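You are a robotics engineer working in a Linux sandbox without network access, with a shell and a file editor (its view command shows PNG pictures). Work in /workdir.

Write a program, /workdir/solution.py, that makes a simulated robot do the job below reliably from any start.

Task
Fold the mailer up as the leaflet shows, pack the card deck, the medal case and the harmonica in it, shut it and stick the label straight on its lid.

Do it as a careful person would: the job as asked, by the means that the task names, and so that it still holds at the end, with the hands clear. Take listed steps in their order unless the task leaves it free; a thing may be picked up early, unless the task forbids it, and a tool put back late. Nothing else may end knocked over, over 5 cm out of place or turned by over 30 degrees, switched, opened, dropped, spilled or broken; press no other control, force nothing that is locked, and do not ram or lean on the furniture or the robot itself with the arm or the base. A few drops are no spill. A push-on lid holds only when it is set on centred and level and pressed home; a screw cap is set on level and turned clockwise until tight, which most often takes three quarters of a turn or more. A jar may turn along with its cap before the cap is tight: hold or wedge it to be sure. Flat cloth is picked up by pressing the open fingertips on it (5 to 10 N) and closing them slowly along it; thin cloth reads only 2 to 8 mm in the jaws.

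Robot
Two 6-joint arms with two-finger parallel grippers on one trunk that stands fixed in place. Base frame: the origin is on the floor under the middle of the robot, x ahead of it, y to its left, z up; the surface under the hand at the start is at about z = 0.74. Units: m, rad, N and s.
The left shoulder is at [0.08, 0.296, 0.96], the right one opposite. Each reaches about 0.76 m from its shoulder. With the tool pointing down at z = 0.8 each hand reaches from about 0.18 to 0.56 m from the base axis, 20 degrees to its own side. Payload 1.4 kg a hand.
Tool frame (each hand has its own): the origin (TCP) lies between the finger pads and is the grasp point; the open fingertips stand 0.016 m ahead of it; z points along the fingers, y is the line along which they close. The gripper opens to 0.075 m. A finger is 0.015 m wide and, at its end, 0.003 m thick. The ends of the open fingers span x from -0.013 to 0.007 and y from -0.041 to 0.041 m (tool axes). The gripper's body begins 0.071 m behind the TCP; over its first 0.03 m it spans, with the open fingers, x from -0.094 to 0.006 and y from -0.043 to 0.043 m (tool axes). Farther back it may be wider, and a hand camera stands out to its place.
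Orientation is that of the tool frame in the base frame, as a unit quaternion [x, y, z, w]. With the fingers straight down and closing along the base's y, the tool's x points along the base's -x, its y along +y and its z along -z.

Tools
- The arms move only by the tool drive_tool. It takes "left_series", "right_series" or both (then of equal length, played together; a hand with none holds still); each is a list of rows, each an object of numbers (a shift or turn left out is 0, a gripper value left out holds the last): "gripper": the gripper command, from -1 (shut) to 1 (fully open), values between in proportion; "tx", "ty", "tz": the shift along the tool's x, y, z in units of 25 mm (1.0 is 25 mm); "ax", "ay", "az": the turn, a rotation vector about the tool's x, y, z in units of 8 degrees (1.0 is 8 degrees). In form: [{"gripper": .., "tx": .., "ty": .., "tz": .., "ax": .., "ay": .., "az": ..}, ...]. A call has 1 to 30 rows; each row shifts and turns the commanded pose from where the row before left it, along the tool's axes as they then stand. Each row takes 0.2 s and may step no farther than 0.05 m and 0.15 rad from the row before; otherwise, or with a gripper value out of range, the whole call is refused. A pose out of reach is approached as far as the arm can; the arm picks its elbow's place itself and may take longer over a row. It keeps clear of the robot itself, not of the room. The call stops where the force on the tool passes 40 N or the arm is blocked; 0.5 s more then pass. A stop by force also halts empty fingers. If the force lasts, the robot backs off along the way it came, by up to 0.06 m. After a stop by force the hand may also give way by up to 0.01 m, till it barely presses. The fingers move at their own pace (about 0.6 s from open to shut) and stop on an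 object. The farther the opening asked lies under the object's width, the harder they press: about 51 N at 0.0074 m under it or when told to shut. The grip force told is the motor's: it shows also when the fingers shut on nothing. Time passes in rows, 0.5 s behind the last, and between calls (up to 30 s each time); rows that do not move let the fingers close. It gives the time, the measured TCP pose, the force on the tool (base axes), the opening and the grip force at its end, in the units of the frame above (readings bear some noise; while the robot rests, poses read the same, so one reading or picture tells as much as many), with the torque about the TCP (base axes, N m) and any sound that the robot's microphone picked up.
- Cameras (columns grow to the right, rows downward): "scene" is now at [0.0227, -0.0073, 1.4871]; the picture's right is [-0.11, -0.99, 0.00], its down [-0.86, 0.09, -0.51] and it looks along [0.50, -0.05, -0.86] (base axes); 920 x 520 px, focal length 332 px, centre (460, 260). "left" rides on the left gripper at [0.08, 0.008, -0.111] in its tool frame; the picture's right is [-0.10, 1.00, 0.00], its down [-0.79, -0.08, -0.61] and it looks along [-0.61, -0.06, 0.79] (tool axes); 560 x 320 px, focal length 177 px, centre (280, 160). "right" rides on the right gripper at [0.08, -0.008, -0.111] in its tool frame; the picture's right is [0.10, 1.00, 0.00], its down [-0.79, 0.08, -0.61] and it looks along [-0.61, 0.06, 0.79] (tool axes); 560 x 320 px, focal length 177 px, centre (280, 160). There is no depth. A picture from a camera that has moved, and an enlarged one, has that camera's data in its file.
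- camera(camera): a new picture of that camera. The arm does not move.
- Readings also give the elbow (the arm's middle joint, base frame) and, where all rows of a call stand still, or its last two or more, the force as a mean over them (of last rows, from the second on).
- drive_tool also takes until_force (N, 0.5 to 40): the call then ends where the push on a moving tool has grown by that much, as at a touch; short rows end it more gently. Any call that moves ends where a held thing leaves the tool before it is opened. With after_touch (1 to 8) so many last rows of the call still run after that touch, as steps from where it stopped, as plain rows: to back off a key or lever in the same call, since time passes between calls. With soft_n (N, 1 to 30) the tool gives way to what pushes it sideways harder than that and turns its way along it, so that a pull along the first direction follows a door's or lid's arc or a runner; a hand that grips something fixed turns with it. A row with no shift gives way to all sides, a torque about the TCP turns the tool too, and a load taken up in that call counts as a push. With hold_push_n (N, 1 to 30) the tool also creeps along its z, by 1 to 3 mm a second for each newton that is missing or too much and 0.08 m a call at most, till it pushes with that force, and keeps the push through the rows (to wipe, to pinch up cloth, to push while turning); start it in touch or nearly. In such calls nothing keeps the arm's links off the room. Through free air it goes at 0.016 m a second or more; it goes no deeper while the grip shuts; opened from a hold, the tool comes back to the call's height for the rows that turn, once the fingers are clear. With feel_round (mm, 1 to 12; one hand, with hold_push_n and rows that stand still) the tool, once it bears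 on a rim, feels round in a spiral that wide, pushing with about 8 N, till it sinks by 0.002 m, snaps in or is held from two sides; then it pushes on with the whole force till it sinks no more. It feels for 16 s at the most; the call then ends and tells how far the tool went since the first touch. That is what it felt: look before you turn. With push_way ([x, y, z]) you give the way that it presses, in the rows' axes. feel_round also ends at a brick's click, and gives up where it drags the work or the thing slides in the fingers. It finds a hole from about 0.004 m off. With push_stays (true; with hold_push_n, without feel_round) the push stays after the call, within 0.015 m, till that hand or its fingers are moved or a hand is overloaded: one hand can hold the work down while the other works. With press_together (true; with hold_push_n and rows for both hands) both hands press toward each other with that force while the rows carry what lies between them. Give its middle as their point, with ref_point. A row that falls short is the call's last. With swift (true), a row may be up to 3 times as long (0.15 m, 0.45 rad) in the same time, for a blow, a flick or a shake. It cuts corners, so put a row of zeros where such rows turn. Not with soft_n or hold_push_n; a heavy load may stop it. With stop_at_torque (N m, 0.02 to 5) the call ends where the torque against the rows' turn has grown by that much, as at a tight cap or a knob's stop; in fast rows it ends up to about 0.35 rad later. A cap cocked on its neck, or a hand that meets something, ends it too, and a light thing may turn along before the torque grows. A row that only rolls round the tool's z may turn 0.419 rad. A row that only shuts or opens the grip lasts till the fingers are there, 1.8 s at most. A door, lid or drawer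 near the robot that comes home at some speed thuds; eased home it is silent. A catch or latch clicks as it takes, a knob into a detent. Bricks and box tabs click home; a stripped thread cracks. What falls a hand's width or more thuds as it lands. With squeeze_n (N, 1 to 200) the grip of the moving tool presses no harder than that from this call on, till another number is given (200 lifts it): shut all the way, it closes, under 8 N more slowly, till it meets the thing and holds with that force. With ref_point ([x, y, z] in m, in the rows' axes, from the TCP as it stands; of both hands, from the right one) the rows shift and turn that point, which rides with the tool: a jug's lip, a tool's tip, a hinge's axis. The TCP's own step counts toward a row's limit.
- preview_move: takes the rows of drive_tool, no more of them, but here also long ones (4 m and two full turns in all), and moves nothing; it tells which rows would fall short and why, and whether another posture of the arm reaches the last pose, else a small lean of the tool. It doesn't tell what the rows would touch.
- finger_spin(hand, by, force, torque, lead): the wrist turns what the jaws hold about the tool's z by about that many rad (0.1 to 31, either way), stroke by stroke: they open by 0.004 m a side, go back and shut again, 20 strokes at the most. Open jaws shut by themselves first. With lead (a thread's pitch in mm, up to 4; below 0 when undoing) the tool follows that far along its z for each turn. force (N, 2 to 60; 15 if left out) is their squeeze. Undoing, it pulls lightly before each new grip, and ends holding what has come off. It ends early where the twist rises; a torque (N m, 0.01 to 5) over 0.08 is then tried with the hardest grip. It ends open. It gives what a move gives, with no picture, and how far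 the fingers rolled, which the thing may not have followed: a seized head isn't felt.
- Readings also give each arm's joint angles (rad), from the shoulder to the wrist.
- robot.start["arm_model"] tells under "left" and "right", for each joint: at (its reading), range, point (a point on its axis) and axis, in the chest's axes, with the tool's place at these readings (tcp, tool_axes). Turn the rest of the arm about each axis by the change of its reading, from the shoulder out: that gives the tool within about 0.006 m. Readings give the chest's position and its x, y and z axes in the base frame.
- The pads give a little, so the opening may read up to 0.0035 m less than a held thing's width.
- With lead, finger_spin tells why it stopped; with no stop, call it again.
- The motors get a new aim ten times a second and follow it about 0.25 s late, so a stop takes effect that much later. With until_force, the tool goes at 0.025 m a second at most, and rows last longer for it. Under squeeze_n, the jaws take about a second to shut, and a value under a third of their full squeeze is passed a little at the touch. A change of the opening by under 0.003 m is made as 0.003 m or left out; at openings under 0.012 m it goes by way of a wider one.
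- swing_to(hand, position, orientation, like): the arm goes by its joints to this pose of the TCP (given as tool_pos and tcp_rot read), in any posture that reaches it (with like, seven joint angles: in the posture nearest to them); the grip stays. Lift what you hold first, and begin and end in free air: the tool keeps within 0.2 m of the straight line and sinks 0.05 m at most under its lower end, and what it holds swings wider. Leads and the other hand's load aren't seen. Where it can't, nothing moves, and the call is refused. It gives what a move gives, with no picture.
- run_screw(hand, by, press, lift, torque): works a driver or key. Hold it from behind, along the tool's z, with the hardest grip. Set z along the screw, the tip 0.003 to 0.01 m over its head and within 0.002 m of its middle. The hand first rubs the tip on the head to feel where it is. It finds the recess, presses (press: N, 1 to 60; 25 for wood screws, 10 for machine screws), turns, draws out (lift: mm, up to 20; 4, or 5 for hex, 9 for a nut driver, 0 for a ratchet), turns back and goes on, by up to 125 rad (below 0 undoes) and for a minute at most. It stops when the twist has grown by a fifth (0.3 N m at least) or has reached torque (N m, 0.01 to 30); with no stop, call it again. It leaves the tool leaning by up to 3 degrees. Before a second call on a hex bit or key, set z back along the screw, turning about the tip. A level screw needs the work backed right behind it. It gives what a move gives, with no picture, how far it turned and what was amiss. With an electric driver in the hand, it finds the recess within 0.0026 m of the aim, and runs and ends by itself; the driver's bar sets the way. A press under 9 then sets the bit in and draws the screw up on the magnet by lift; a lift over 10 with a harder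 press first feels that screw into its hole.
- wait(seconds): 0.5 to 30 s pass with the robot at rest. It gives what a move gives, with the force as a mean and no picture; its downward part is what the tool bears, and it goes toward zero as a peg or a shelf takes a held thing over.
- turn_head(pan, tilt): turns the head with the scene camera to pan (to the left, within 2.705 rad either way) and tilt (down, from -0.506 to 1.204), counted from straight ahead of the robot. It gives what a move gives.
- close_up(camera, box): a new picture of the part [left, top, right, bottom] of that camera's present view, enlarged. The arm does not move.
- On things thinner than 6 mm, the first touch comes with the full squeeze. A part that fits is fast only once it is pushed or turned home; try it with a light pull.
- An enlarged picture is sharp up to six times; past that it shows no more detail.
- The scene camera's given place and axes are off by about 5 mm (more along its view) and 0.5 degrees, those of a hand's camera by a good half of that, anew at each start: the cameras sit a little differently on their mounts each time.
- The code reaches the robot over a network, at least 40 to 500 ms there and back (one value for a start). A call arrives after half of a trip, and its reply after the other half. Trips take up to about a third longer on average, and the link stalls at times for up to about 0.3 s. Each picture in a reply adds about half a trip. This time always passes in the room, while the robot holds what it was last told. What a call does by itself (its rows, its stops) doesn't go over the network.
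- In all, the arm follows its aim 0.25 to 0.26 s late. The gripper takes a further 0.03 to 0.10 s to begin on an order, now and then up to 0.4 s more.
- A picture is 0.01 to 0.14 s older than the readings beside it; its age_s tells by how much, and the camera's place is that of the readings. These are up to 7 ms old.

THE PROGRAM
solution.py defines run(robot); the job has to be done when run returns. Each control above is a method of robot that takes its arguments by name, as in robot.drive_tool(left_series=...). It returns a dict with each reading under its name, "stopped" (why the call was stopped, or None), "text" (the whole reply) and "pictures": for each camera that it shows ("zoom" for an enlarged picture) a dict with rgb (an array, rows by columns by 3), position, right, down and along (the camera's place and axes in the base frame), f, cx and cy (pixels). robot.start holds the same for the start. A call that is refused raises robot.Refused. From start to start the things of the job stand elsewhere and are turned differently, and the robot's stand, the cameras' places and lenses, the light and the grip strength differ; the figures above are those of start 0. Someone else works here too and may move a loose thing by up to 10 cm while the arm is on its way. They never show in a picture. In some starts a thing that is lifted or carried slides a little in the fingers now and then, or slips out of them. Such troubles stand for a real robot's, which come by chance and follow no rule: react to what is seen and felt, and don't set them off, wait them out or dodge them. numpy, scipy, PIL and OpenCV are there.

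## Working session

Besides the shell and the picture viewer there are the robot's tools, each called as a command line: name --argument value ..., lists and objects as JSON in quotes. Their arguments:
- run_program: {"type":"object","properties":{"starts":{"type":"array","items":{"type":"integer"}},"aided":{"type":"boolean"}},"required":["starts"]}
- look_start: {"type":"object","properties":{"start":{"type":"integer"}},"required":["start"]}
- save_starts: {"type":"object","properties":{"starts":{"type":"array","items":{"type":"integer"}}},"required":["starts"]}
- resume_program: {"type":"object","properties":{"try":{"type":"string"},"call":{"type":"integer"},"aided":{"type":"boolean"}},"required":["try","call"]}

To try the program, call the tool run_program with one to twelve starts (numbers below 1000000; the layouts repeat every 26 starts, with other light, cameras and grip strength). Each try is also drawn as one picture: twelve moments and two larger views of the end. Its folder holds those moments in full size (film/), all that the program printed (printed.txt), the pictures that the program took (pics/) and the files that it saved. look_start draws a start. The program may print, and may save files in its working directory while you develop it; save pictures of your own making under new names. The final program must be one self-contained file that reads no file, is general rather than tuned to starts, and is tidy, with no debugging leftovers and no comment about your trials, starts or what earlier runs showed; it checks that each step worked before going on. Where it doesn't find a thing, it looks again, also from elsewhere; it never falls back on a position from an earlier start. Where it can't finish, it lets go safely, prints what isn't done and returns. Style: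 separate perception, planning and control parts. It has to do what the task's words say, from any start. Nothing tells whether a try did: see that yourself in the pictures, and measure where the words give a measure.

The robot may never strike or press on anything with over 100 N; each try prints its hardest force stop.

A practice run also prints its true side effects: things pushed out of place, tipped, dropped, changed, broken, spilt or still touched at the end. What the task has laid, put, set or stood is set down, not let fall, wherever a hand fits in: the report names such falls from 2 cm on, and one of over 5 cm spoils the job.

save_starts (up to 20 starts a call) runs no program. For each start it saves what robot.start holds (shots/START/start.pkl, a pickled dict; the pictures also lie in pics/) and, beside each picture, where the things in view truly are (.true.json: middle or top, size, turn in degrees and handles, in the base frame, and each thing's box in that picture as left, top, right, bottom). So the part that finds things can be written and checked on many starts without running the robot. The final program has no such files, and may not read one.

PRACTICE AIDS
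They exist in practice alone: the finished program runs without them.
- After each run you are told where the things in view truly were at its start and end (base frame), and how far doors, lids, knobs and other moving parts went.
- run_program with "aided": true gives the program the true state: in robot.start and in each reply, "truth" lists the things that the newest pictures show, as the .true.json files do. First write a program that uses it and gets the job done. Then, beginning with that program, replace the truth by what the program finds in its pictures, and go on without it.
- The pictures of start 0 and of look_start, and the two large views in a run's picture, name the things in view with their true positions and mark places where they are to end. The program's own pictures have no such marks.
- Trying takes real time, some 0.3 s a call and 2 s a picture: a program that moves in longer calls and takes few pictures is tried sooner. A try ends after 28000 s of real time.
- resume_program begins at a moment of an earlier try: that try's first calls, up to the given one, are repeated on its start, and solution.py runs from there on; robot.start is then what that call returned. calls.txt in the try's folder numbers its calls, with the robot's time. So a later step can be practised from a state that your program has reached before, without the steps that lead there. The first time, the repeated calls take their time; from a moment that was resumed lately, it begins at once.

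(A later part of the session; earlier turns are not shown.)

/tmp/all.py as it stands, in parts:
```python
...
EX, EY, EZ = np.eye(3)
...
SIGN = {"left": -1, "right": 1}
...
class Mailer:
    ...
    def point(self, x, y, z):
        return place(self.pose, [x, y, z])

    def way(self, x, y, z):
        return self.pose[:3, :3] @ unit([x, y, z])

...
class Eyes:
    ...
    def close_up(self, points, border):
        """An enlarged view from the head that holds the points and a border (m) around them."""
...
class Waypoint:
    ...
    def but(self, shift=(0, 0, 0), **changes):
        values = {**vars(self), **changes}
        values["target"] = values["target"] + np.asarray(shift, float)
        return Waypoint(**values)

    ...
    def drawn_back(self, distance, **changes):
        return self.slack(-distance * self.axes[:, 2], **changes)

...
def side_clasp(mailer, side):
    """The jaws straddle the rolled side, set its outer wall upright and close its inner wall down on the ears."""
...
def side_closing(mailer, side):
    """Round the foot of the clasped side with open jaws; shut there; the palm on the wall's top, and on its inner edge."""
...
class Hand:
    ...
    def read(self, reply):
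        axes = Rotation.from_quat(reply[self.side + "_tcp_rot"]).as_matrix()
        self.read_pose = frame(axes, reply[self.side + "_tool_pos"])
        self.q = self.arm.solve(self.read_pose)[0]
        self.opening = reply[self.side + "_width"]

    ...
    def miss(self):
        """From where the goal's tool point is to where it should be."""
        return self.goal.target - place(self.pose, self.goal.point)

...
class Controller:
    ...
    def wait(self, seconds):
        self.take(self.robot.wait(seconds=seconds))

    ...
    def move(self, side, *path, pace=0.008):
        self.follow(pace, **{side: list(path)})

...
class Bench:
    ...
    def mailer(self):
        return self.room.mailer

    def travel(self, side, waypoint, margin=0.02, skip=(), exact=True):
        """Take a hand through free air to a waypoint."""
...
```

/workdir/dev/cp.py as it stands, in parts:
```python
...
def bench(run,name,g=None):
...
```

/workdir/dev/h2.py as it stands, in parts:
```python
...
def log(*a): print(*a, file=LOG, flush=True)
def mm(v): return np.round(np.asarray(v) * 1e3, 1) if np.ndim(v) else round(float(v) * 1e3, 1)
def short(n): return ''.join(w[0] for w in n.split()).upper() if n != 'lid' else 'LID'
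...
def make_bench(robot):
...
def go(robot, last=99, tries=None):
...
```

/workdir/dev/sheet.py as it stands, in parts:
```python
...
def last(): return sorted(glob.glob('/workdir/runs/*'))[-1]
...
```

```bash
cd /workdir; sed -n 105,185p runs/094_start99/log.txt | cut -c1-260; sed -n 236,250p runs/094_start99/calls.txt | cut -c1-200; ls runs/094_start99 | head -30; cat exp/lk2.py
```

```text
   193 fold_ear r at(63 -36 14) miss(-2 4 3) F(-2 -1 -2) w0
   195 fold_ear r at(139 -40 62) miss(-0 0 1) F(2 -1 2) w0
  LOOK 197 0.409 -0.001 -100.4 e+8,-6,-0.4 w0.03 BW=72(74) RFE=85(86)
   200 pinch r at(100 41 60) miss(-1 -1 2) F(0 -0 1) w2
   201 straighten_back_wall r at(93 18 50) miss(1 1 2) F(0 -2 1) w2
   203 straighten_back_wall r at(97 27 55) miss(-1 -0 2) F(0 -1 1) w2
   204 let_go r at(98 27 54) miss(-0 1 1) F(-0 0 -1) w26
   205 let_go r at(99 2 98) miss(-1 -0 0) F(0 -1 2) w26
  LOOK 207 0.408 -0.002 -100.5 e+7,-7,+0.5 w0.04 BW=79(80) RBE=84(83)
  straighten_back_wall 197 right 
CHECKPOINT 6_roll 207 pics 55 t 544 cpu 44
   210 flick_up r at(259 -1 -4) miss(-1 1 2) F(-0 -0 -3) w50
   211 flick_up r at(246 -1 -3) miss(3 1 -0) F(-4 0 -1) w50
   212 flick_up r at(196 3 96) miss(16 -3 -3) F(-0 -0 -1) w50
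   213 flick_up r at(256 0 99) miss(0 -0 -1) F(0 0 1) w50
  LOOK 215 0.409 -0.002 -100.4 e+8,-7,+0.6 w0.01 ROW=1 RWT=-0(0) RIW=-0(1)
   218 flick_up r at(259 -1 -4) miss(-1 1 2) F(-0 -0 -3) w50
   219 flick_up r at(245 -1 -3) miss(4 1 -1) F(-4 0 -1) w50
   220 flick_up r at(201 -1 91) miss(10 1 2) F(-1 0 2) w50
   221 flick_up r at(256 -1 98) miss(0 1 0) F(0 0 1) w50
  LOOK 223 0.409 -0.002 -100.3 e+8,-7,+0.7 w0.01 RLW=3(-0) ROW=7(8) RWT=-0(-0) RIW=0(0)
   226 go_under r at(242 -0 3) miss(-1 0 0) F(-1 1 -3) w47
   228 go_under r at(67 1 61) miss(-2 -1 2) F(2 -1 -3) w40
   230 roll_side r at(64 0 173) miss(1 -0 -0) F(0 -0 1) w40
  LOOK 232 0.408 -0.002 -100.3 e+7,-7,-0.3 w0.05 ROW=49 RWT=50 RIW=13(22)
   236 lock_side r at(82 24 18) miss(2 0 -2) F(-0 1 -2) w36
   237 lock_side r at(94 24 17) miss(1 -0 -1) F(-0 1 -2) w9
   239 lock_side r at(93 -34 80) miss(2 -0 -4) F(-1 1 -7) w12
   240 lock_side r at(94 26 17) miss(1 -2 -1) F(-0 -0 -1) w8
   TEXT 242 stopped in row 2 (right hand): the held thing left the tool; the commanded pose is now the measured one
   STOP 242 stopped in row 2 (right hand): the held thing left the tool; the commanded pose is now the measured one
  SETBACK 244 a move was stopped: stopped in row 2 (right hand): the held thing left the tool; the commanded pose is now the measured one < send halt
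   245 let_go r at(94 28 18) miss(-0 0 0) F(-0 0 -1) w25
   246 let_go r at(93 -6 57) miss(1 1 -1) F(0 -0 1) w25
   247 draw_out r at(94 -38 93) miss(-0 1 1) F(0 -1 2) w25
  SETBACK 247 the right arm would meet the robot's body < stand_back draw_out
   248 let_go l at(-46 -57 48) miss(0 -0 -0) F(-0 -0 0) w18
   249 let_go l at(-80 -58 84) miss(0 -1 0) F(-0 -0 1) w18
  LOOK 255 0.409 -0.001 -100.5 e+6,-6,+0.5 w0.03 FW=89 BW=81 RFE=90(90) RBE=93(90) ROW=89(90) RWT=94(70) RIW=88(109)
  LOOK 256 0.409 -0.002 -100.3 e+6,-7,+0.7 w0.01 FW=86 BW=81 RFE=85(90) RBE=84 ROW=89(90) RWT=92(70) RIW=86(109)
  LOOK 257 0.410 -0.002 -100.3 e+7,-7,+0.7 w0.01 FW=86 BW=81 RFE=91(90) RBE=93 RLW=3(-0) ROW=89(90) RWT=94(70) RIW=88(109)
  LOOK 258 0.409 -0.002 -100.3 e+6,-7,+0.7 w0.01 FW=86 BW=81 RFE=91(90) RBE=94 RLW=3(-0) ROW=89(90) RWT=94(70) RIW=88(109)
  LOOK 261 0.410 -0.002 -100.2 e+7,-7,+0.8 w0.01 FW=86 BW=81 RBE=94(90) RLW=3(-0) RWT=94(70) RIW=88(109)
   264 pinch l at(-56 -63 61) miss(1 -0 -0) F(1 0 -2) w2
   265 slide_box l at(-57 -60 61) miss(0 -1 -1) F(1 0 -1) w2
   266 hold_box_at l at(-58 -61 58) miss(3 -0 2) F(0 -0 -14) w2
  LOOK 267 0.408 -0.003 -100.6 e+7,-8,+0.4 w0.02 FW=88(87) RIW=88(109)
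   270 lock_side r at(97 23 15) miss(-2 1 1) F(-0 0 -0) w36
   271 lock_side r at(95 25 15) miss(-0 -1 1) F(-0 0 -0) w8
   273 lock_side r at(94 -33 80) miss(1 -1 -4) F(-1 1 -7) w11
   274 lock_side r at(95 27 18) miss(-0 -3 -2) F(0 -2 1) w9
   276 lock_side r at(94 -33 79) miss(1 -1 -3) F(-0 1 -6) w11
   277 lock_side r at(95 27 17) miss(-0 -3 -1) F(0 -1 1) w8
   279 lock_side r at(95 -33 80) miss(0 -1 -4) F(-1 1 -7) w13
   280 lock_side r at(90 -34 165) miss(0 0 1) F(1 -0 2) w36
  LOOK 282 0.408 -0.003 -100.9 e+7,-7,+0.1 w0.03 RFE=92(86) RBE=94(83) ROW=52(52) RWT=51(47) RIW=61(66)
CHECKPOINT 6_roll 282 pics 70 t 735 cpu 62
   286 lock_side r at(82 23 17) miss(2 1 -1) F(-0 1 -2) w36
   287 lock_side r at(94 24 15) miss(1 0 1) F(-0 1 -1) w8
   289 lock_side r at(93 -34 80) miss(2 -0 -4) F(-1 2 -8) w12
   290 lock_side r at(94 25 17) miss(1 -1 -1) F(-0 -0 -0) w8
   292 lock_side r at(93 -34 80) miss(2 0 -4) F(-0 2 -7) w12
   293 lock_side r at(94 25 17) miss(1 -1 -1) F(0 -1 1) w8
   295 lock_side r at(94 -34 79) miss(1 -0 -3) F(-2 2 -8) w13
   296 lock_side r at(89 -33 165) miss(1 -1 1) F(0 0 1) w36
  LOOK 298 0.408 -0.003 -100.9 e+7,-8,+0.1 w0.04 RFE=92(86) RBE=95(83) ROW=52(52) RWT=52(47) RIW=61(66)
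CHECKPOINT 6_roll 298 pics 72 t 787 cpu 63
   302 lock_side r at(82 24 15) miss(2 0 1) F(0 0 -1) w36
   303 lock_side r at(94 25 15) miss(1 -1 1) F(-0 0 -1) w8
   305 lock_side r at(93 -33 80) miss(2 -1 -4) F(-1 1 -6) w11
   306 lock_side r at(94 27 17) miss(1 -3 -1) F(0 -2 1) w8
   308 lock_side r at(93 -33 79) miss(2 -1 -3) F(-1 1 -7) w11
   309 lock_side r at(94 28 17) miss(1 -4 -1) F(0 -2 1) w8
   311 lock_side r at(94 -33 79) miss(1 -1 -3) F(-1 0 -6) w13
   312 lock_side r at(90 -33 166) miss(0 -1 -0) F(0 -0 1) w36
  LOOK 314 0.408 -0.002 -100.9 e+7,-7,+0.1 w0.02 RFE=93(90) RBE=96(90) ROW=89(90) RWT=86(70) RIW=88(109)
   315 let_go l at(-58 -61 58) miss(-1 0 0) F(-0 0 -1) w30
   316 let_go l at(-92 -63 96) miss(-0 0 -0) F(-0 0 1) w30
CHECKPOINT 7 316 pics 74 t 845 cpu 65
== 7 fold the left side
   317 let_go l at(-91 -63 96) miss(-1 -1 -1) F(-0 -0 1) w44
236 619.0 s drive_tool
237 621.2 s drive_tool
238 627.9 s drive_tool
239 629.0 s drive_tool
240 631.2 s drive_tool
241 637.9 s drive_tool
242 639.5 s drive_tool
243 640.9 s swing_to
244 641.7 s swing_to
245 643.0 s drive_tool
246 644.6 s drive_tool
247 646.3 s drive_tool
248 647.8 s drive_tool
249 649.5 s drive_tool
250 654.2 s drive_tool
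calls.txt
cp_3.pkl
cp_4.pkl
cp_5.pkl
cp_5_back.pkl
cp_5_fron.pkl
cp_6.pkl
cp_6_roll.pkl
cp_7.pkl
cp_7_roll.pkl
cp_8.pkl
cp_9.pkl
film
film.png
log.txt
ov_1010_0.jpg
ov_1010_1.jpg
ov_1010_2.jpg
ov_1021_0.jpg
ov_1021_1.jpg
ov_1021_2.jpg
ov_1032_0.jpg
ov_1032_1.jpg
ov_1032_2.jpg
ov_1043_0.jpg
ov_1043_1.jpg
ov_1043_2.jpg
ov_1054_0.jpg
ov_1054_1.jpg
ov_1054_2.jpg
def TT(b, side, tag):
    b.eyes.close_up(b.mailer.point(.06*SIGN[side], 0, .05), .11); got=b.robot.fresh
    h=b.hands[side]
    log('   PROBE',b.robot.n,tag,' '.join('%s=%.1f'%(short(n),b.robot.T['mailer '+n]['now']) for n in ('back wall','front wall',side+' back ear',side+' front ear',side+' outer wall',side+' wall top',side+' inner wall') if 'mailer '+n in got),'miss',mm(h.miss()),'w',mm(h.opening),'clicks',b.control.clicks,'F',np.round(b.robot.last[side+'_contact_force']))
_mv=Controller.move
def mv(s, side, *path, pace=.008):
    _mv(s, side, *path, pace=pace)
    if traceback.extract_stack()[-2].name=='lock_side': TT(BENCHES[-1], side, 'lock')
Controller.move=mv
def run(robot): VERBOSE[0] = 1; go(robot, 7)
```

```bash
cd /workdir; grep -n "def side_closing" -A45 src/e2_strokes.py; grep -n "def side_clasp" -A30 src/e2_strokes.py; grep -n "def side_roll" -A30 src/e2_strokes.py
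```

```text
196:def side_closing(mailer, side):
197-    """Round the foot of the clasped side with open jaws; shut there; the palm on the wall's top, and on its inner edge."""
198-    sign, inward, camera = SIGN[side], mailer.way(-SIGN[side], 0, 0), mailer.way(0, -1, 0)
199-    low = hand_axes(inward, 0, camera, 38)
200-    return (Waypoint(low, mailer.point(sign * 0.084, 0.024, 0.016), opening=0.036),
201-            Waypoint(low, mailer.point(sign * 0.095, 0.024, 0.016), opening=0),
202-            Waypoint(hand_axes(inward, 0, camera, 40), mailer.point(sign * 0.095, -0.034, 0.076), PALM, 0),
203-            Waypoint(hand_axes(inward, -10, camera, 40), mailer.point(sign * 0.0898, -0.034, 0.076), PALM, 0.021))
171:def side_clasp(mailer, side):
172-    """The jaws straddle the rolled side, set its outer wall upright and close its inner wall down on the ears."""
173-    sign, inward, camera = SIGN[side], mailer.way(-SIGN[side], 0, 0), mailer.way(0, -1, 0)
174-    outer = mailer.angles[side + " outer wall"]
175-    bend = roll_angle(mailer, side) - outer
176-    most_lean = np.interp(bend, [70, 100], [42, 62])
177-    rows = [(outer + bend, outer, 0.005, 0.007), (outer + bend + 8, min(outer + 8, 90), 0, 0.007),
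178-            (max(90, outer + 9) + bend, 90, -0.002, 0.006), (max(210, 104 + bend), 90, -0.002, 0)]
179-    path = []
180-    for total, outer, gap, lift in ramp(rows, 8):
181-        frames = rolled(mailer, side, outer, min(0.8 * (total - outer), 50 + (total - outer) / 4), total).frames()
182-        outside = place(frames[side + " outer wall"], [sign * 0.148, 0.008, -CARD / 2 - gap])
183-        inside, up = place(frames[side + " inner wall"], [sign * 0.212, 0.008, -CARD / 2]), -frames[side + " inner wall"][:3, 2]
184-        span = inside + up * lift - outside
185-        lean, opening = np.degrees(np.arctan2(span[2], span @ inward)), min(np.linalg.norm(span), WIDE_OPEN)
186-        axes = hand_axes(inward, min(lean, most_lean), camera, 26)
187-        tip = inside + up * (lift * np.clip((most_lean - lean) / 8 + 1, 0, 1) + max(gap, 0))
188-        path.append(Waypoint(axes, tip, fingertip(axes, inward, opening), opening))
189-    for bend, z, tilt in ((130, 0.046, 28), (140, 0.038, 32), (150, 0.03, 36), (158, 0.024, 40)):
190-        axes, slant = hand_axes(inward, 0, camera, tilt), np.radians(180 - bend)
191-        opening = 0.0084 + (0.074 - z) * np.tan(slant) + 0.0015 / np.cos(slant)
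192-        path.append(Waypoint(axes, mailer.point(sign * 0.098, 0.008, z), fingertip(axes, -inward, opening), opening))
193-    return path
194-
195-
196-def side_closing(mailer, side):
197-    """Round the foot of the clasped side with open jaws; shut there; the palm on the wall's top, and on its inner edge."""
198-    sign, inward, camera = SIGN[side], mailer.way(-SIGN[side], 0, 0), mailer.way(0, -1, 0)
199-    low = hand_axes(inward, 0, camera, 38)
200-    return (Waypoint(low, mailer.point(sign * 0.084, 0.024, 0.016), opening=0.036),
201-            Waypoint(low, mailer.point(sign * 0.095, 0.024, 0.016), opening=0),
150:def side_roll(mailer, side):
151-    """One finger lifts the side by its edge and leads it over the ears.
152-
153-    Rows: angles in all, of the outer wall and of its top; lean, depth, push along and across the card, opening."""
154-    inward, camera, (panel, edge) = mailer.way(-SIGN[side], 0, 0), mailer.way(0, -1, 0), EDGES[side + " outer wall"]
155-    depth = np.clip(edge_height(mailer, side + " outer wall") - 0.003, 0, 0.016)
156-    now = (roll_angle(mailer, side), mailer.angles[side + " outer wall"], mailer.angles[side + " wall top"])
157-    rows = onward((*now, 24, depth, 3, 0, 0.048), [
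158-        (25, 13, 6, 24, depth, 3, 1, 0.048), (45, 30, 8, 24, depth + 0.005, 2.5, 1, 0.048),
159-        (62, 48, 8, 28, 0.042, 0, 1.3, 0.048), (104, 90, 8, 28, 0.042, 0, 1.5, 0.048),
160-        (120, 90, 20, 28, 0.042, 0, 4, 0.048), (188, 90, 86, 20, 0.042, 0, 5, 0.048), (205, 90, 88, 10, 0.042, -1, 5, 0.04)])
161-    path = []
162-    for total, outer, top, lean, depth, push, lift, opening in ramp(rows, 4):
163-        T = rolled(mailer, side, outer, top, total).frames()[panel]
164-        axes, opening = hand_axes(inward, lean, camera, 26), round(opening / 0.004) * 0.004
165-        point = fingertip(axes, -inward, opening + 0.006 * np.clip((total + lean - 150) / 60, 0, 1)) + CORNER
166-        tip = past_edge(T, edge, EX * SIGN[side], leaning(inward, lean), depth)
167-        path.append(Waypoint(axes, tip, point, opening, T[:3, 2] * lift - T[:3, 0] * SIGN[side] * push))
168-    return path
169-
170-
171-def side_clasp(mailer, side):
172-    """The jaws straddle the rolled side, set its outer wall upright and close its inner wall down on the ears."""
173-    sign, inward, camera = SIGN[side], mailer.way(-SIGN[side], 0, 0), mailer.way(0, -1, 0)
174-    outer = mailer.angles[side + " outer wall"]
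175-    bend = roll_angle(mailer, side) - outer
176-    most_lean = np.interp(bend, [70, 100], [42, 62])
177-    rows = [(outer + bend, outer, 0.005, 0.007), (outer + bend + 8, min(outer + 8, 90), 0, 0.007),
178-            (max(90, outer + 9) + bend, 90, -0.002, 0.006), (max(210, 104 + bend), 90, -0.002, 0)]
179-    path = []
180-    for total, outer, gap, lift in ramp(rows, 8):
```

```bash
cd /workdir; ls runs/094_start99 | grep -E "ov_(2[0-9][0-9]|3[01][0-9])_" | tr '\n' ' '; cat dev/sheet.py; ls runs/094_start99/pics | sed -n 60,85p | tr '\n' ' '
```

```text
ov_207_0.jpg ov_207_1.jpg ov_215_0.jpg ov_215_1.jpg ov_223_0.jpg ov_223_1.jpg ov_232_0.jpg ov_232_1.jpg ov_255_0.jpg ov_256_0.jpg ov_257_0.jpg ov_258_0.jpg ov_261_0.jpg ov_267_0.jpg ov_282_0.jpg ov_282_1.jpg ov_298_0.jpg ov_298_1.jpg ov_314_0.jpg ov_314_1.jpg import sys,glob,cv2,numpy as np,os
def last(): return sorted(glob.glob('/workdir/runs/*'))[-1]
if __name__=='__main__':
    a=sys.argv[1:];run=last() if a[0]=='-' else glob.glob('/workdir/runs/%03d_start%s'%(int(a[0].split('_')[0]),(a[0]+'_*').split('_')[1]))[0]
    pat=a[1];cols=int(a[2]) if len(a)>2 else 3
    f=sorted(sum([glob.glob(f'{run}/ov_{p[2:]}*.jpg' if p[:2]=='ov' else f'{run}/pics/*{p}*.png') for p in pat.split(',')],[]));f=[x for x in f if not os.path.basename(x).startswith('000')] or f
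    if len(a)>3: f=eval('f['+a[3]+']') if ':' in a[3] else [f[int(i)] for i in a[3].split(',')]
    w=(int(a[4]) if len(a)>4 else 1680)//cols;h=int(w*.568);ims=[]
    for x in f:
        im=cv2.resize(cv2.imread(x),(w,h),interpolation=cv2.INTER_AREA);im=im if 'ov_' in x else (255*(im/255.)**.8).astype(np.uint8);cv2.putText(im,os.path.basename(x)[:-4],(4,16),0,.5,(0,255,255),1);ims.append(im)
    while len(ims)%cols: ims.append(ims[0]*0)
    cv2.imwrite('/workdir/dev/t.png',np.vstack([np.hstack(ims[i:i+cols]) for i in range(0,len(ims),cols)]));print(run,len(f))
063_zoom.png 064_zoom.json 064_zoom.png 065_zoom.json 065_zoom.png 070_left.json 070_left.png 084_scene.json 084_scene.png 085_zoom.json 085_zoom.png 1004_scene.json 1004_scene.png 1005_zoom.json 1005_zoom.png 1006_zoom.json 1006_zoom.png 1007_zoom.json 1007_zoom.png 1008_zoom.json 1008_zoom.png 1009_zoom.json 1009_zoom.png 1010_zoom.json 1010_zoom.png 1011_zoom.json 
```

```bash
cd /workdir; python3 dev/sheet.py 94_99 ov207,ov232,ov282,ov314 2 : 1400
```

```text
/workdir/runs/094_start99 8
```

View /workdir/dev/t.png

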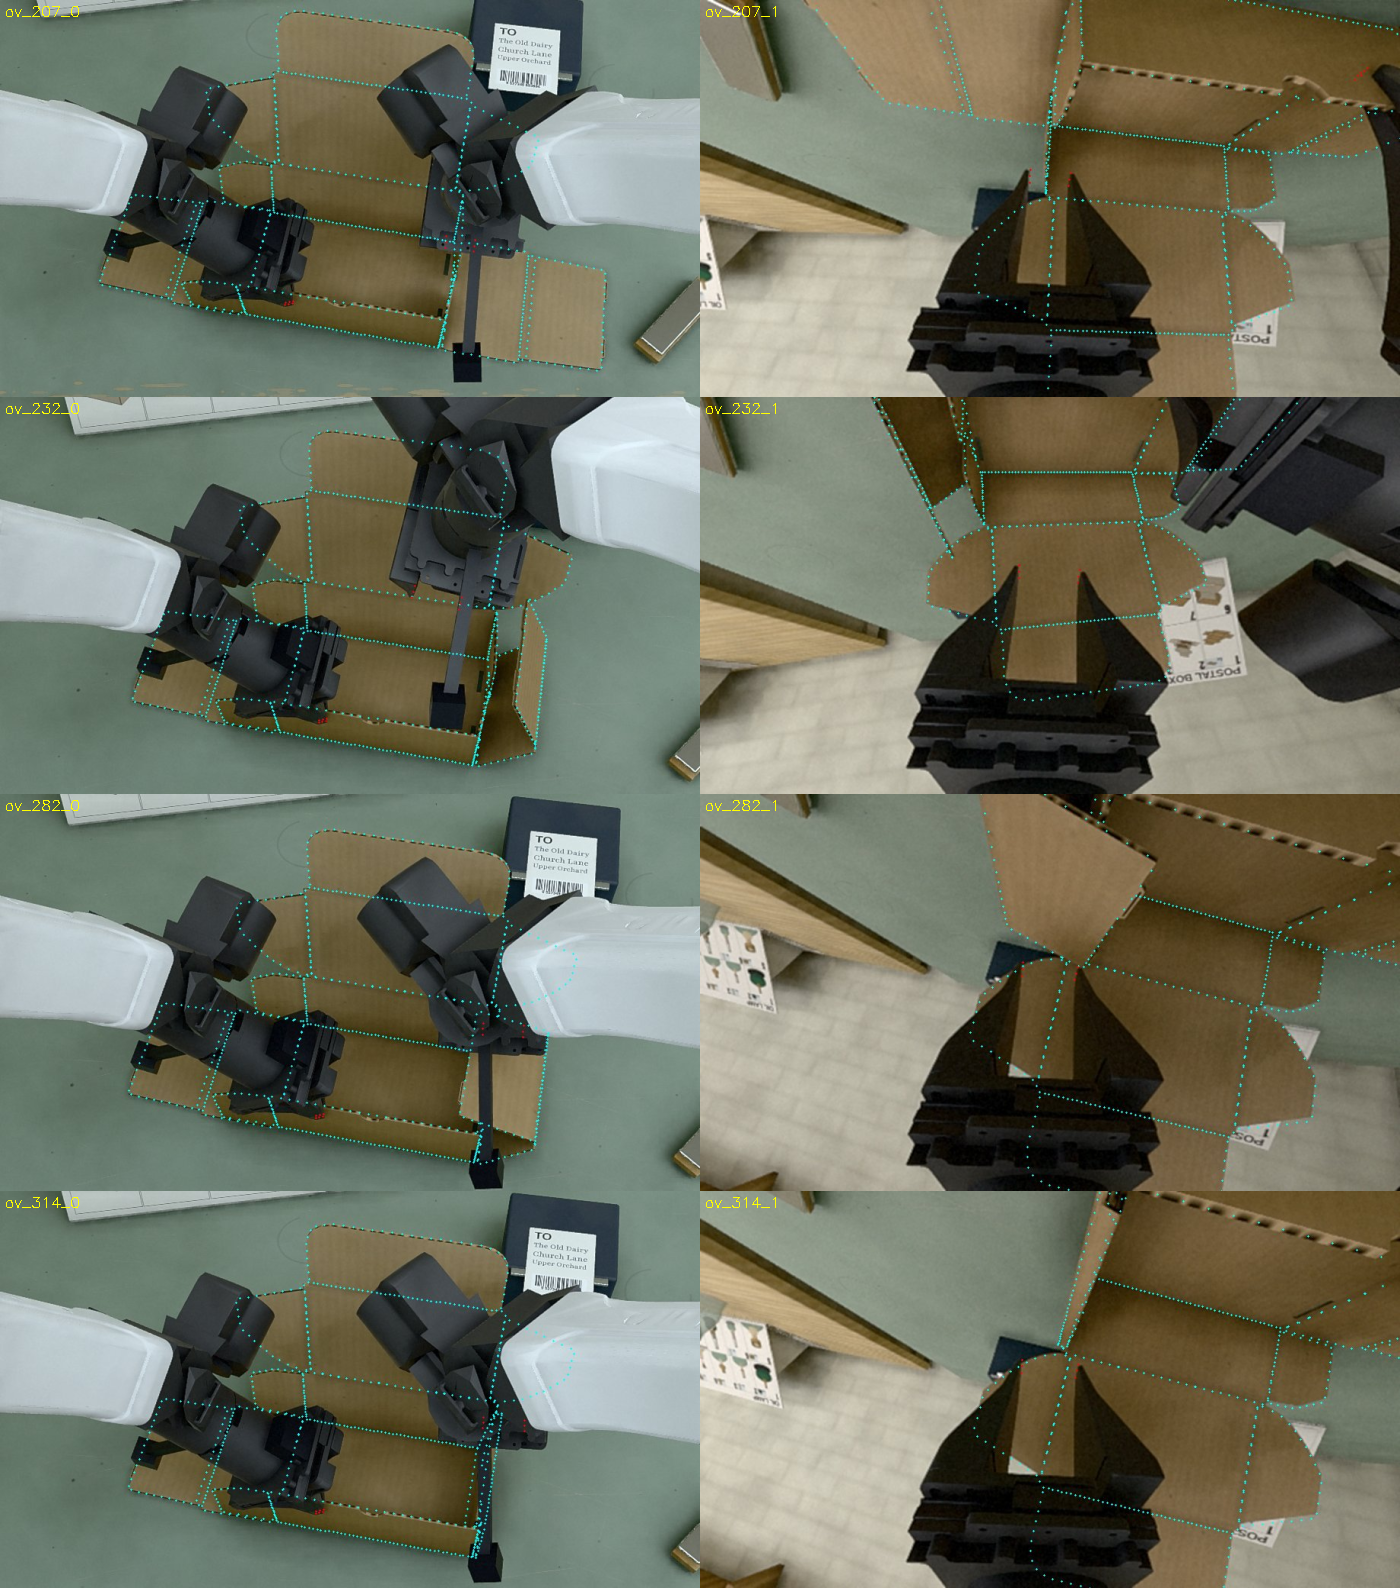

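```bash
cd /workdir; for r in runs/093_*; do echo $r; grep -E "PROBE|click" $r/log.txt | cut -c1-200; done; ls exp | tr '\n' ' '; cat exp/lk3.py 2>/dev/null | head -40; sed -n '/6_roll/,/== 7/p' runs/094_start90/log.txt | grep -E "lock_side|TEXT|LOOK" | cut -c1-200
```

```text
runs/093_start73
   PROBE 223 lock BW=78.7 FW=87.9 RBE=90.4 RFE=89.5 ROW=89.5 RWT=55.1 RIW=98.1 miss [-2.7 -4.  -6.3] w 36.0 clicks 0 F [-3. -1.  3.]
   PROBE 225 lock BW=79.7 FW=87.9 RBE=90.0 RFE=89.9 ROW=90.3 RWT=57.6 RIW=121.9 miss [-3.1 -2.7 -4.9] w 8.4 clicks 0 F [0. 1. 1.]
   PROBE 227 lock BW=81.2 FW=87.9 RBE=90.0 RFE=90.0 ROW=90.3 RWT=58.3 RIW=120.0 miss [ 2.1 -0.1 -0.5] w 9.9 clicks 0 F [-2.  0. 24.]
   PROBE 229 lock BW=81.7 FW=87.9 RBE=90.0 RFE=90.0 ROW=90.3 RWT=60.7 RIW=118.5 miss [-2.2 -2.6 -3.7] w 9.6 clicks 0 F [-2. -1.  2.]
   PROBE 231 lock BW=81.8 FW=87.9 RBE=89.9 RFE=89.9 ROW=90.3 RWT=60.9 RIW=118.8 miss [-3.6 -2.1 -1.8] w 8.4 clicks 0 F [-1.  1. -2.]
   PROBE 233 lock BW=82.8 FW=87.9 RBE=89.9 RFE=89.9 ROW=90.3 RWT=75.9 RIW=103.4 miss [1.4 1.  1. ] w 10.7 clicks 0 F [-1. -0. 24.]
   TEXT 234 heard: click, click
   PROBE 235 lock BW=87.8 FW=88.0 RBE=89.5 RFE=89.5 ROW=89.7 RWT=79.6 RIW=99.7 miss [-0.9 -3.8 -2.4] w 10.4 clicks 2 F [1. 2. 0.]
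   PROBE 237 lock BW=87.8 FW=88.0 RBE=89.5 RFE=89.5 ROW=89.7 RWT=79.8 RIW=100.6 miss [-4.  -2.1  0.5] w 8.4 clicks 2 F [0. 3. 0.]
   PROBE 239 lock BW=87.8 FW=88.0 RBE=89.5 RFE=89.5 ROW=89.8 RWT=89.9 RIW=90.5 miss [2.1 0.9 2.2] w 11.6 clicks 2 F [-1.  1. 22.]
   PROBE 242 lock FW=88.1 RBE=89.5 RFE=89.5 ROW=89.7 RWT=94.8 RIW=85.5 miss [ 0.2  0.7 -1.4] w 36.5 clicks 2 F [ 1.  2. -2.]
   PROBE 304 lock FW=88.7 LBE=89.7 LFE=89.7 LOW=90.2 LWT=99.4 LIW=54.4 miss [-1.3  1.8 -4.7] w 34.5 clicks 0 F [-2.  0.  2.]
   PROBE 306 lock FW=88.5 LBE=89.5 LFE=89.5 LOW=89.8 LWT=75.7 LIW=104.6 miss [-2.2  1.3 -6.2] w 8.7 clicks 0 F [ 2. -2.  3.]
   TEXT 307 heard: click, click
   PROBE 308 lock FW=88.6 LBE=90.0 LFE=90.0 LOW=90.3 LWT=89.6 LIW=90.7 miss [ 5.7 -1.7  2.2] w 11.0 clicks 2 F [-3.  1. 26.]
   PROBE 311 lock FW=88.7 LBE=89.5 LOW=89.6 LWT=94.8 LIW=84.6 miss [ 0.9 -0.3  1.9] w 36.5 clicks 2 F [ 1.  0. -2.]
all.py back1.py back2.py back3.py creep.py dbg.py ear.py ear0.py ear1.py flick1.py flick2.py flick3.py front1.py inj.py l1.py l2.py l3.py l4.py lab0.py lab1.py lab2.py lid1.py lid2.py lk.py lk2.py p2.py p3.py p4.py p5.py p6.py pack1.py palm.py prim.py pv.py right1.py right2.py right3.py s1.py side1.py side2.py t1.py t2.py tl.py walls0.py walls1.py walls2.py   LOOK 236 0.423 0.015 -99.9 e+1,-3,+0.1 w0.04 ROW=0 RWT=0(0) RIW=1(0)
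  LOOK 244 0.423 0.016 -99.7 e+1,-3,-0.7 w0.04 RLW=3(-0) ROW=7(8) RWT=2(1) RIW=2(0)
  LOOK 253 0.422 0.015 -99.7 e+0,-4,-0.7 w0.02 LID=4(0) ROW=49 RWT=53 RIW=14(27)
   257 lock_side r at(83 24 18) miss(1 0 -2) F(-0 0 -2) w36
   258 lock_side r at(93 26 18) miss(2 -2 -2) F(0 0 -1) w8
   260 lock_side r at(93 -33 82) miss(2 -1 -6) F(-1 1 -7) w12
   261 lock_side r at(94 27 19) miss(1 -3 -3) F(-0 -0 -1) w9
   263 lock_side r at(92 -34 82) miss(3 -0 -6) F(-1 1 -7) w11
   264 lock_side r at(94 26 19) miss(1 -2 -3) F(0 -0 0) w9
   266 lock_side r at(92 -32 81) miss(3 -2 -5) F(-1 1 -8) w13
   TEXT 267 heard: click, click
   267 lock_side r at(89 -33 166) miss(0 -1 0) F(-0 0 0) w36
  LOOK 269 0.423 0.017 -99.6 e+1,-4,-0.6 w0.06 LID=5(0) RFE=85(90) RBE=84(90) ROW=89(90) RWT=86(81) RIW=87(98)
```

```bash
cd /workdir; cat exp/creep.py | head -40; grep -n "def wall_overfold" -A28 src/e2_strokes.py
```

```text
def run(robot):
    b = Lab(robot, CAL12); c = b.c; dry_look(b); P, H = 'left', 'right'; crease = 'back wall'; see = dict(half=.2, at=(0, .07, .06))
    m = b.m; out = m.way(0, 1, 0); a = m.angles[crease]
    rows = [(a, 32, 30, -.104, .234, .018, 0), (80, 32, 30, -.104, .234, .018, .8), (98, 32, 25, -.1, .234, .022, 1), (122, 30, 15, -.06, .234, .116, 1.1), (142, 22, 5, -.05, .234, .116, 1.4)]
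    path, states = shove(m, crease, 'left lid wing', rows, m.way(-1, 0, 0), 4); b.check2(P, path, states)
    press(b, H, plan_hold(b.room, H, [m.point(*p, .0015) for p in [(.19, 0), (.21, 0), (.19, .03)]], [m.folded({crease: x}) for x in np.linspace(165, a, 4)], postures(b, P, path), 16))
    w = path[0].but(force=0 * EZ); b.travel(P, w.but(out * .025 + .003 * EZ)); c.move(P, w); c.move(P, *path, pace=.015)
    for top, share, hold in ((142, 1.4, 0), (142, 1.4, 1), (142, 1.4, 3), (150, 2.6, 0), (158, 4, 0)):
        path, states = shove(m, crease, 'left lid wing', [(70, 45, 15, -.06, .234, .116, 0), (90, 42, 15, -.06, .234, .116, .3), (122, 30, 15, -.06, .234, .116, 1.1), (138, 22, 5, -.05, .234, .116, 1.3), (top, 22, 5, -.05, .234, .116, share)], m.way(-1, 0, 0), 4)
        if top > 142 or hold: c.move(P, *path[2:], pace=.015)
        b.st(P, 'end'); b.look('pressed', **see, cams=[P])
        for k in range(hold): c.wait(30)
        c.move(P, *[w.but(force=0 * EZ) for w in path[:1:-1]], path[2].but(out * .02, force=0 * EZ), pace=.015); b.st(P, 'off'); b.look('rest %d %d' % (top, hold), **see, cams=[P])
88:def wall_overfold(mailer, wall):
89-    """The shut fingers shove a raised wall far over; rows: angle, lean, tilt, skew, x, depth, share of the moment."""
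90-    (panel, (x, y)), crease = EDGES[wall], PANELS[wall]
91-    inward, camera = mailer.way(*-crease.outward), mailer.way(SIGN[WALL_HANDS[wall]], 0, 0)
92-    if wall == "back wall":
93-        rows = onward((mailer.angles[wall], 32, 33, 20, -0.112, 0.022, 0), [
94-            (55, 32, 33, 18, -0.11, 0.022, 0.7), (76, 32, 31, 8, -0.106, 0.022, 0.8), (98, 32, 25, 0, -0.09, 0.05, 1),
95-            (126, 30, 15, 0, -0.06, 0.116, 1.1), (140, 22, 5, 0, -0.05, 0.116, 1.4), (142, 22, 5, 0, -0.05, 0.116, 2.3)])
96-    else:
97-        rows = onward((mailer.angles[wall] * 0.7, 35, 0, 0, x, 0.018, 0), [
98-            (80, 32, 0, 0, x, 0.016, 0.8), (140, 30, 0, 0, x, 0.014, 1.4), (142, 30, 0, 0, x, 0.014, 2.5)])
99-    path = []
100-    for angle, lean, tilt, skew, x, depth, share in ramp(rows, 5):
101-        frames = mailer.folded({wall: angle}).frames()
102-        axes = turned(frames[wall][:3, 2], skew) @ hand_axes(inward, lean, camera, tilt)
103-        tip = past_edge(frames[panel], (x, y), crease.outward, leaning(inward, lean - 17), depth)
104-        tip[2] = max(tip[2], TABLE_Z + 0.003)
105-        lever = (place(inverse(frames[wall]), tip) - crease.hinge) @ crease.outward
106-        share *= np.clip((angle - mailer.angles[wall]) / (14 + 0.8 * mailer.angles[wall]), 0, 1)
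107-        path.append(Waypoint(axes, tip, fingertip(axes, inward, 0.006) + CORNER * min(tilt / 10, 1), 0,
108-                             frames[wall][:3, 2] * YIELD_MOMENT * share / lever))
109-    return path
110-
111-
112-def wall_pinch(mailer, side, force=0, tilt=HOLD_TILT):
113-    """A hand's hold on the top of the front wall, by which it moves the box or holds it down."""
114-    T = mailer.frames()["front wall"]
115-    axes = aimed(T[:3, 1], mailer.way(SIGN[side], 0, 0)) @ turned(EY, -tilt)
116-    return Waypoint(axes, place(T, [SIGN[side] * 0.055, -0.1195, 0]), (0, 0, 0), 0, -force * EZ)
```

```bash
cd /workdir; for r in runs/094_*; do echo -n "$r: "; sed -n '/== 5/,/6_roll/p' $r/log.txt | grep -E "LOOK" | grep -oE " BW=[0-9]+(\([0-9]+\))?" | tr '\n' ' '; echo; done; grep -n "def ear_pinch" -A16 src/e2_strokes.py
```

```text
runs/094_start100:  BW=1(1)  BW=6(6)  BW=7(7)  BW=31(30)  BW=83  BW=83  BW=76  BW=73(74)  BW=74(74)  BW=82(80) 
runs/094_start101:  BW=6(6)  BW=8(7)  BW=32(31)  BW=109  BW=85  BW=81  BW=77(77)  BW=77(77)  BW=81(80) 
runs/094_start81:  BW=6(7)  BW=9(8)  BW=31(31)  BW=83  BW=83  BW=81  BW=75(76)  BW=75(76)  BW=80(80) 
runs/094_start83:  BW=6(6)  BW=9(7)  BW=31(31)  BW=111  BW=85  BW=83  BW=77(77)  BW=76(77)  BW=81(80) 
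runs/094_start87:  BW=0(1)  BW=6(6)  BW=8(7)  BW=31(31)  BW=83  BW=82  BW=80  BW=77(77)  BW=76(77)  BW=80(80) 
runs/094_start89:  BW=6(7)  BW=8(8)  BW=31(32)  BW=83  BW=82(83)  BW=80  BW=76(76)  BW=76(76)  BW=83(82) 
runs/094_start90:  BW=6(7)  BW=11(9)  BW=31(31)  BW=82  BW=82  BW=80  BW=75(75)  BW=74(75)  BW=80(80) 
runs/094_start91:  BW=6(6)  BW=7(7)  BW=31(30)  BW=82  BW=81  BW=79  BW=74(75)  BW=74(75)  BW=80(81) 
runs/094_start92:  BW=6(7)  BW=10(9)  BW=31(31)  BW=81  BW=82  BW=78  BW=75(76)  BW=75(76)  BW=80(80) 
runs/094_start93:  BW=3(6)  BW=7(8)  BW=29(31)  BW=113  BW=86  BW=80  BW=77(76)  BW=77(76)  BW=82(81) 
runs/094_start96:  BW=6(6)  BW=8(7)  BW=30(31)  BW=82  BW=82  BW=75  BW=73(75)  BW=73(75)  BW=79(81) 
runs/094_start99:  BW=6(6)  BW=8(7)  BW=30(31)  BW=81  BW=82(83)  BW=72  BW=72(74)  BW=72(74)  BW=79(80) 
133:def ear_pinch(mailer, side, wall, angle, opening):
134-    """A hold on the top of a back ear, by which the back wall is drawn upright."""
135-    ear = side + " back ear"
136-    T = mailer.folded({"back wall": wall, ear: angle}).frames()[ear]
137-    axes = aimed(-T[:3, 1], T[:3, 0] * SIGN[side]) @ turned(EY, -36)
138-    return Waypoint(axes, place(T, [SIGN[side] * 0.132, 0.113, 0]), (0, 0, 0), opening)
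139-
140-
141-def rolled(mailer, side, outer, top, total):
142-    return mailer.folded(dict(zip((side + part for part in ROLL), (outer, top, total - outer - top))))
143-
144-
145-def roll_angle(mailer, side):
146-    """How far the side's three creases are folded in all."""
147-    return sum(mailer.angles[side + part] for part in ROLL)
148-
149-
```

```bash
cd /workdir; cat > exp/lk3.py <<'EOF'
def TT(b, side, tag):
    b.eyes.close_up(b.mailer.point(.06*SIGN[side], 0, .05), .11); got=b.robot.fresh
    h=b.hands[side]
    log('   PROBE',b.robot.n,'t%.0f'%b.robot.last['time'],tag,' '.join('%s=%.1f'%(short(n),b.robot.T['mailer '+n]['now']) for n in ('back wall','front wall',side+' back ear',side+' front ear',side+' outer wall',side+' wall top',side+' inner wall') if 'mailer '+n in got),'miss',mm(h.miss()),'w',mm(h.opening),'clicks',b.control.clicks,'F',np.round(b.robot.last[side+'_contact_force']))
def lock_side(bench, side):
    control, (around, shut, palm, leant) = bench.control, side_closing(bench.mailer, side)
    path = [*side_clasp(bench.mailer, side), around]
    bench.travel(side, path[0].drawn_back(0.045))
    control.move(side, *path); TT(bench, side, 'around')
    control.move(side, *[shut] * 5, pace=0.004); TT(bench, side, 'shut')
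    eased = palm.but(opening=bench.hands[side].opening + 0.003)
    control.move(side, *[eased.but(force=-force * EZ) for force in (4, 4, 4, 4, 4, 4)]); TT(bench, side, '4N')
    control.move(side, *[eased.but(force=-force * EZ) for force in (12, 12)]); TT(bench, side, '12N')
    control.wait(5); TT(bench, side, '12N+5')
    control.move(side, *[eased.but(force=-force * EZ) for force in (24, 24)]); TT(bench, side, '24N')
    for k in range(6):
        if control.clicks >= 2: break
        control.wait(4); TT(bench, side, 'wait')
    for k in range(2):
        if control.clicks >= 2: break
        control.move(side, *[eased.but(force=-force * EZ) for force in (3, 3)]); TT(bench, side, '3N')
        control.move(side, *[eased.but(force=-force * EZ) for force in (24, 24)]); TT(bench, side, '24N')
    for dx in (4, -4):
        if control.clicks >= 2: break
        control.move(side, *[eased.but(force=-24 * EZ + bench.mailer.way(1,0,0)*dx)] * 2); TT(bench, side, 'dx%d' % dx)
    raise SystemExit
def run(robot):
    VERBOSE[0] = 1
    try: go(robot, 7)
    except SystemExit: pass
EOF
sed -n 1,200p dev/h2.py | grep -n "def go" -A40; dev/mk dbg+lk3 94_99:6_roll
```

```text
132:def go(robot, last=99, tries=None):
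133-    global TRIES
134-    TRIES = tries or TRIES
135-    b = make_bench(robot); BENCHES.append(b); k0 = int(pickle.loads(base64.b64decode(STATE))['name'].split('_')[0]) if 'STATE' in globals() else 0
136-    vars(b.control).setdefault('clicks', 0); vars(b.control).setdefault('working', [])
137-    if b.stations and 'lid' not in b.stations: b.stations['lid'] = Mailer(.425, 0, -90)
138-    try:
139-        for k, (name, step, creases) in enumerate(STEPS[:last + 1]):
140-            if k < k0: continue
141-            if k > max(2, k0): checkpoint(b, str(k))
142-            log('==', k, name); trouble = carry_out(b, step, creases)
143-            if trouble: log('GAVE UP', k, trouble); print('GAVE UP', k, trouble); b.stand_back(); return
144-        checkpoint(b, str(k + 1)); print('DONE', k)
145-    except Exception: log('FAILED', b.robot.n, ''.join(l for l in traceback.format_exc().splitlines(True) if not l.startswith('    '))[-700:]); print('CRASH', k)
resume runs/094_start99 call 298
```

```bash
cd /workdir; python3 - <<'EOF'
s=open('exp/lk3.py').read()
s=s[:s.index('def run(robot)')]+'''def run(robot):
    VERBOSE[0] = 1
    b = make_bench(robot); BENCHES.append(b)
    try: lock_side(b, 'right')
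    except SystemExit: pass
    except Exception: log('FAILED', traceback.format_exc()[-600:])
'''
open('exp/lk3.py','w').write(s)
EOF
dev/mk dbg+lk3 94_99:6_roll
```

```text
resume runs/094_start99 call 298
```

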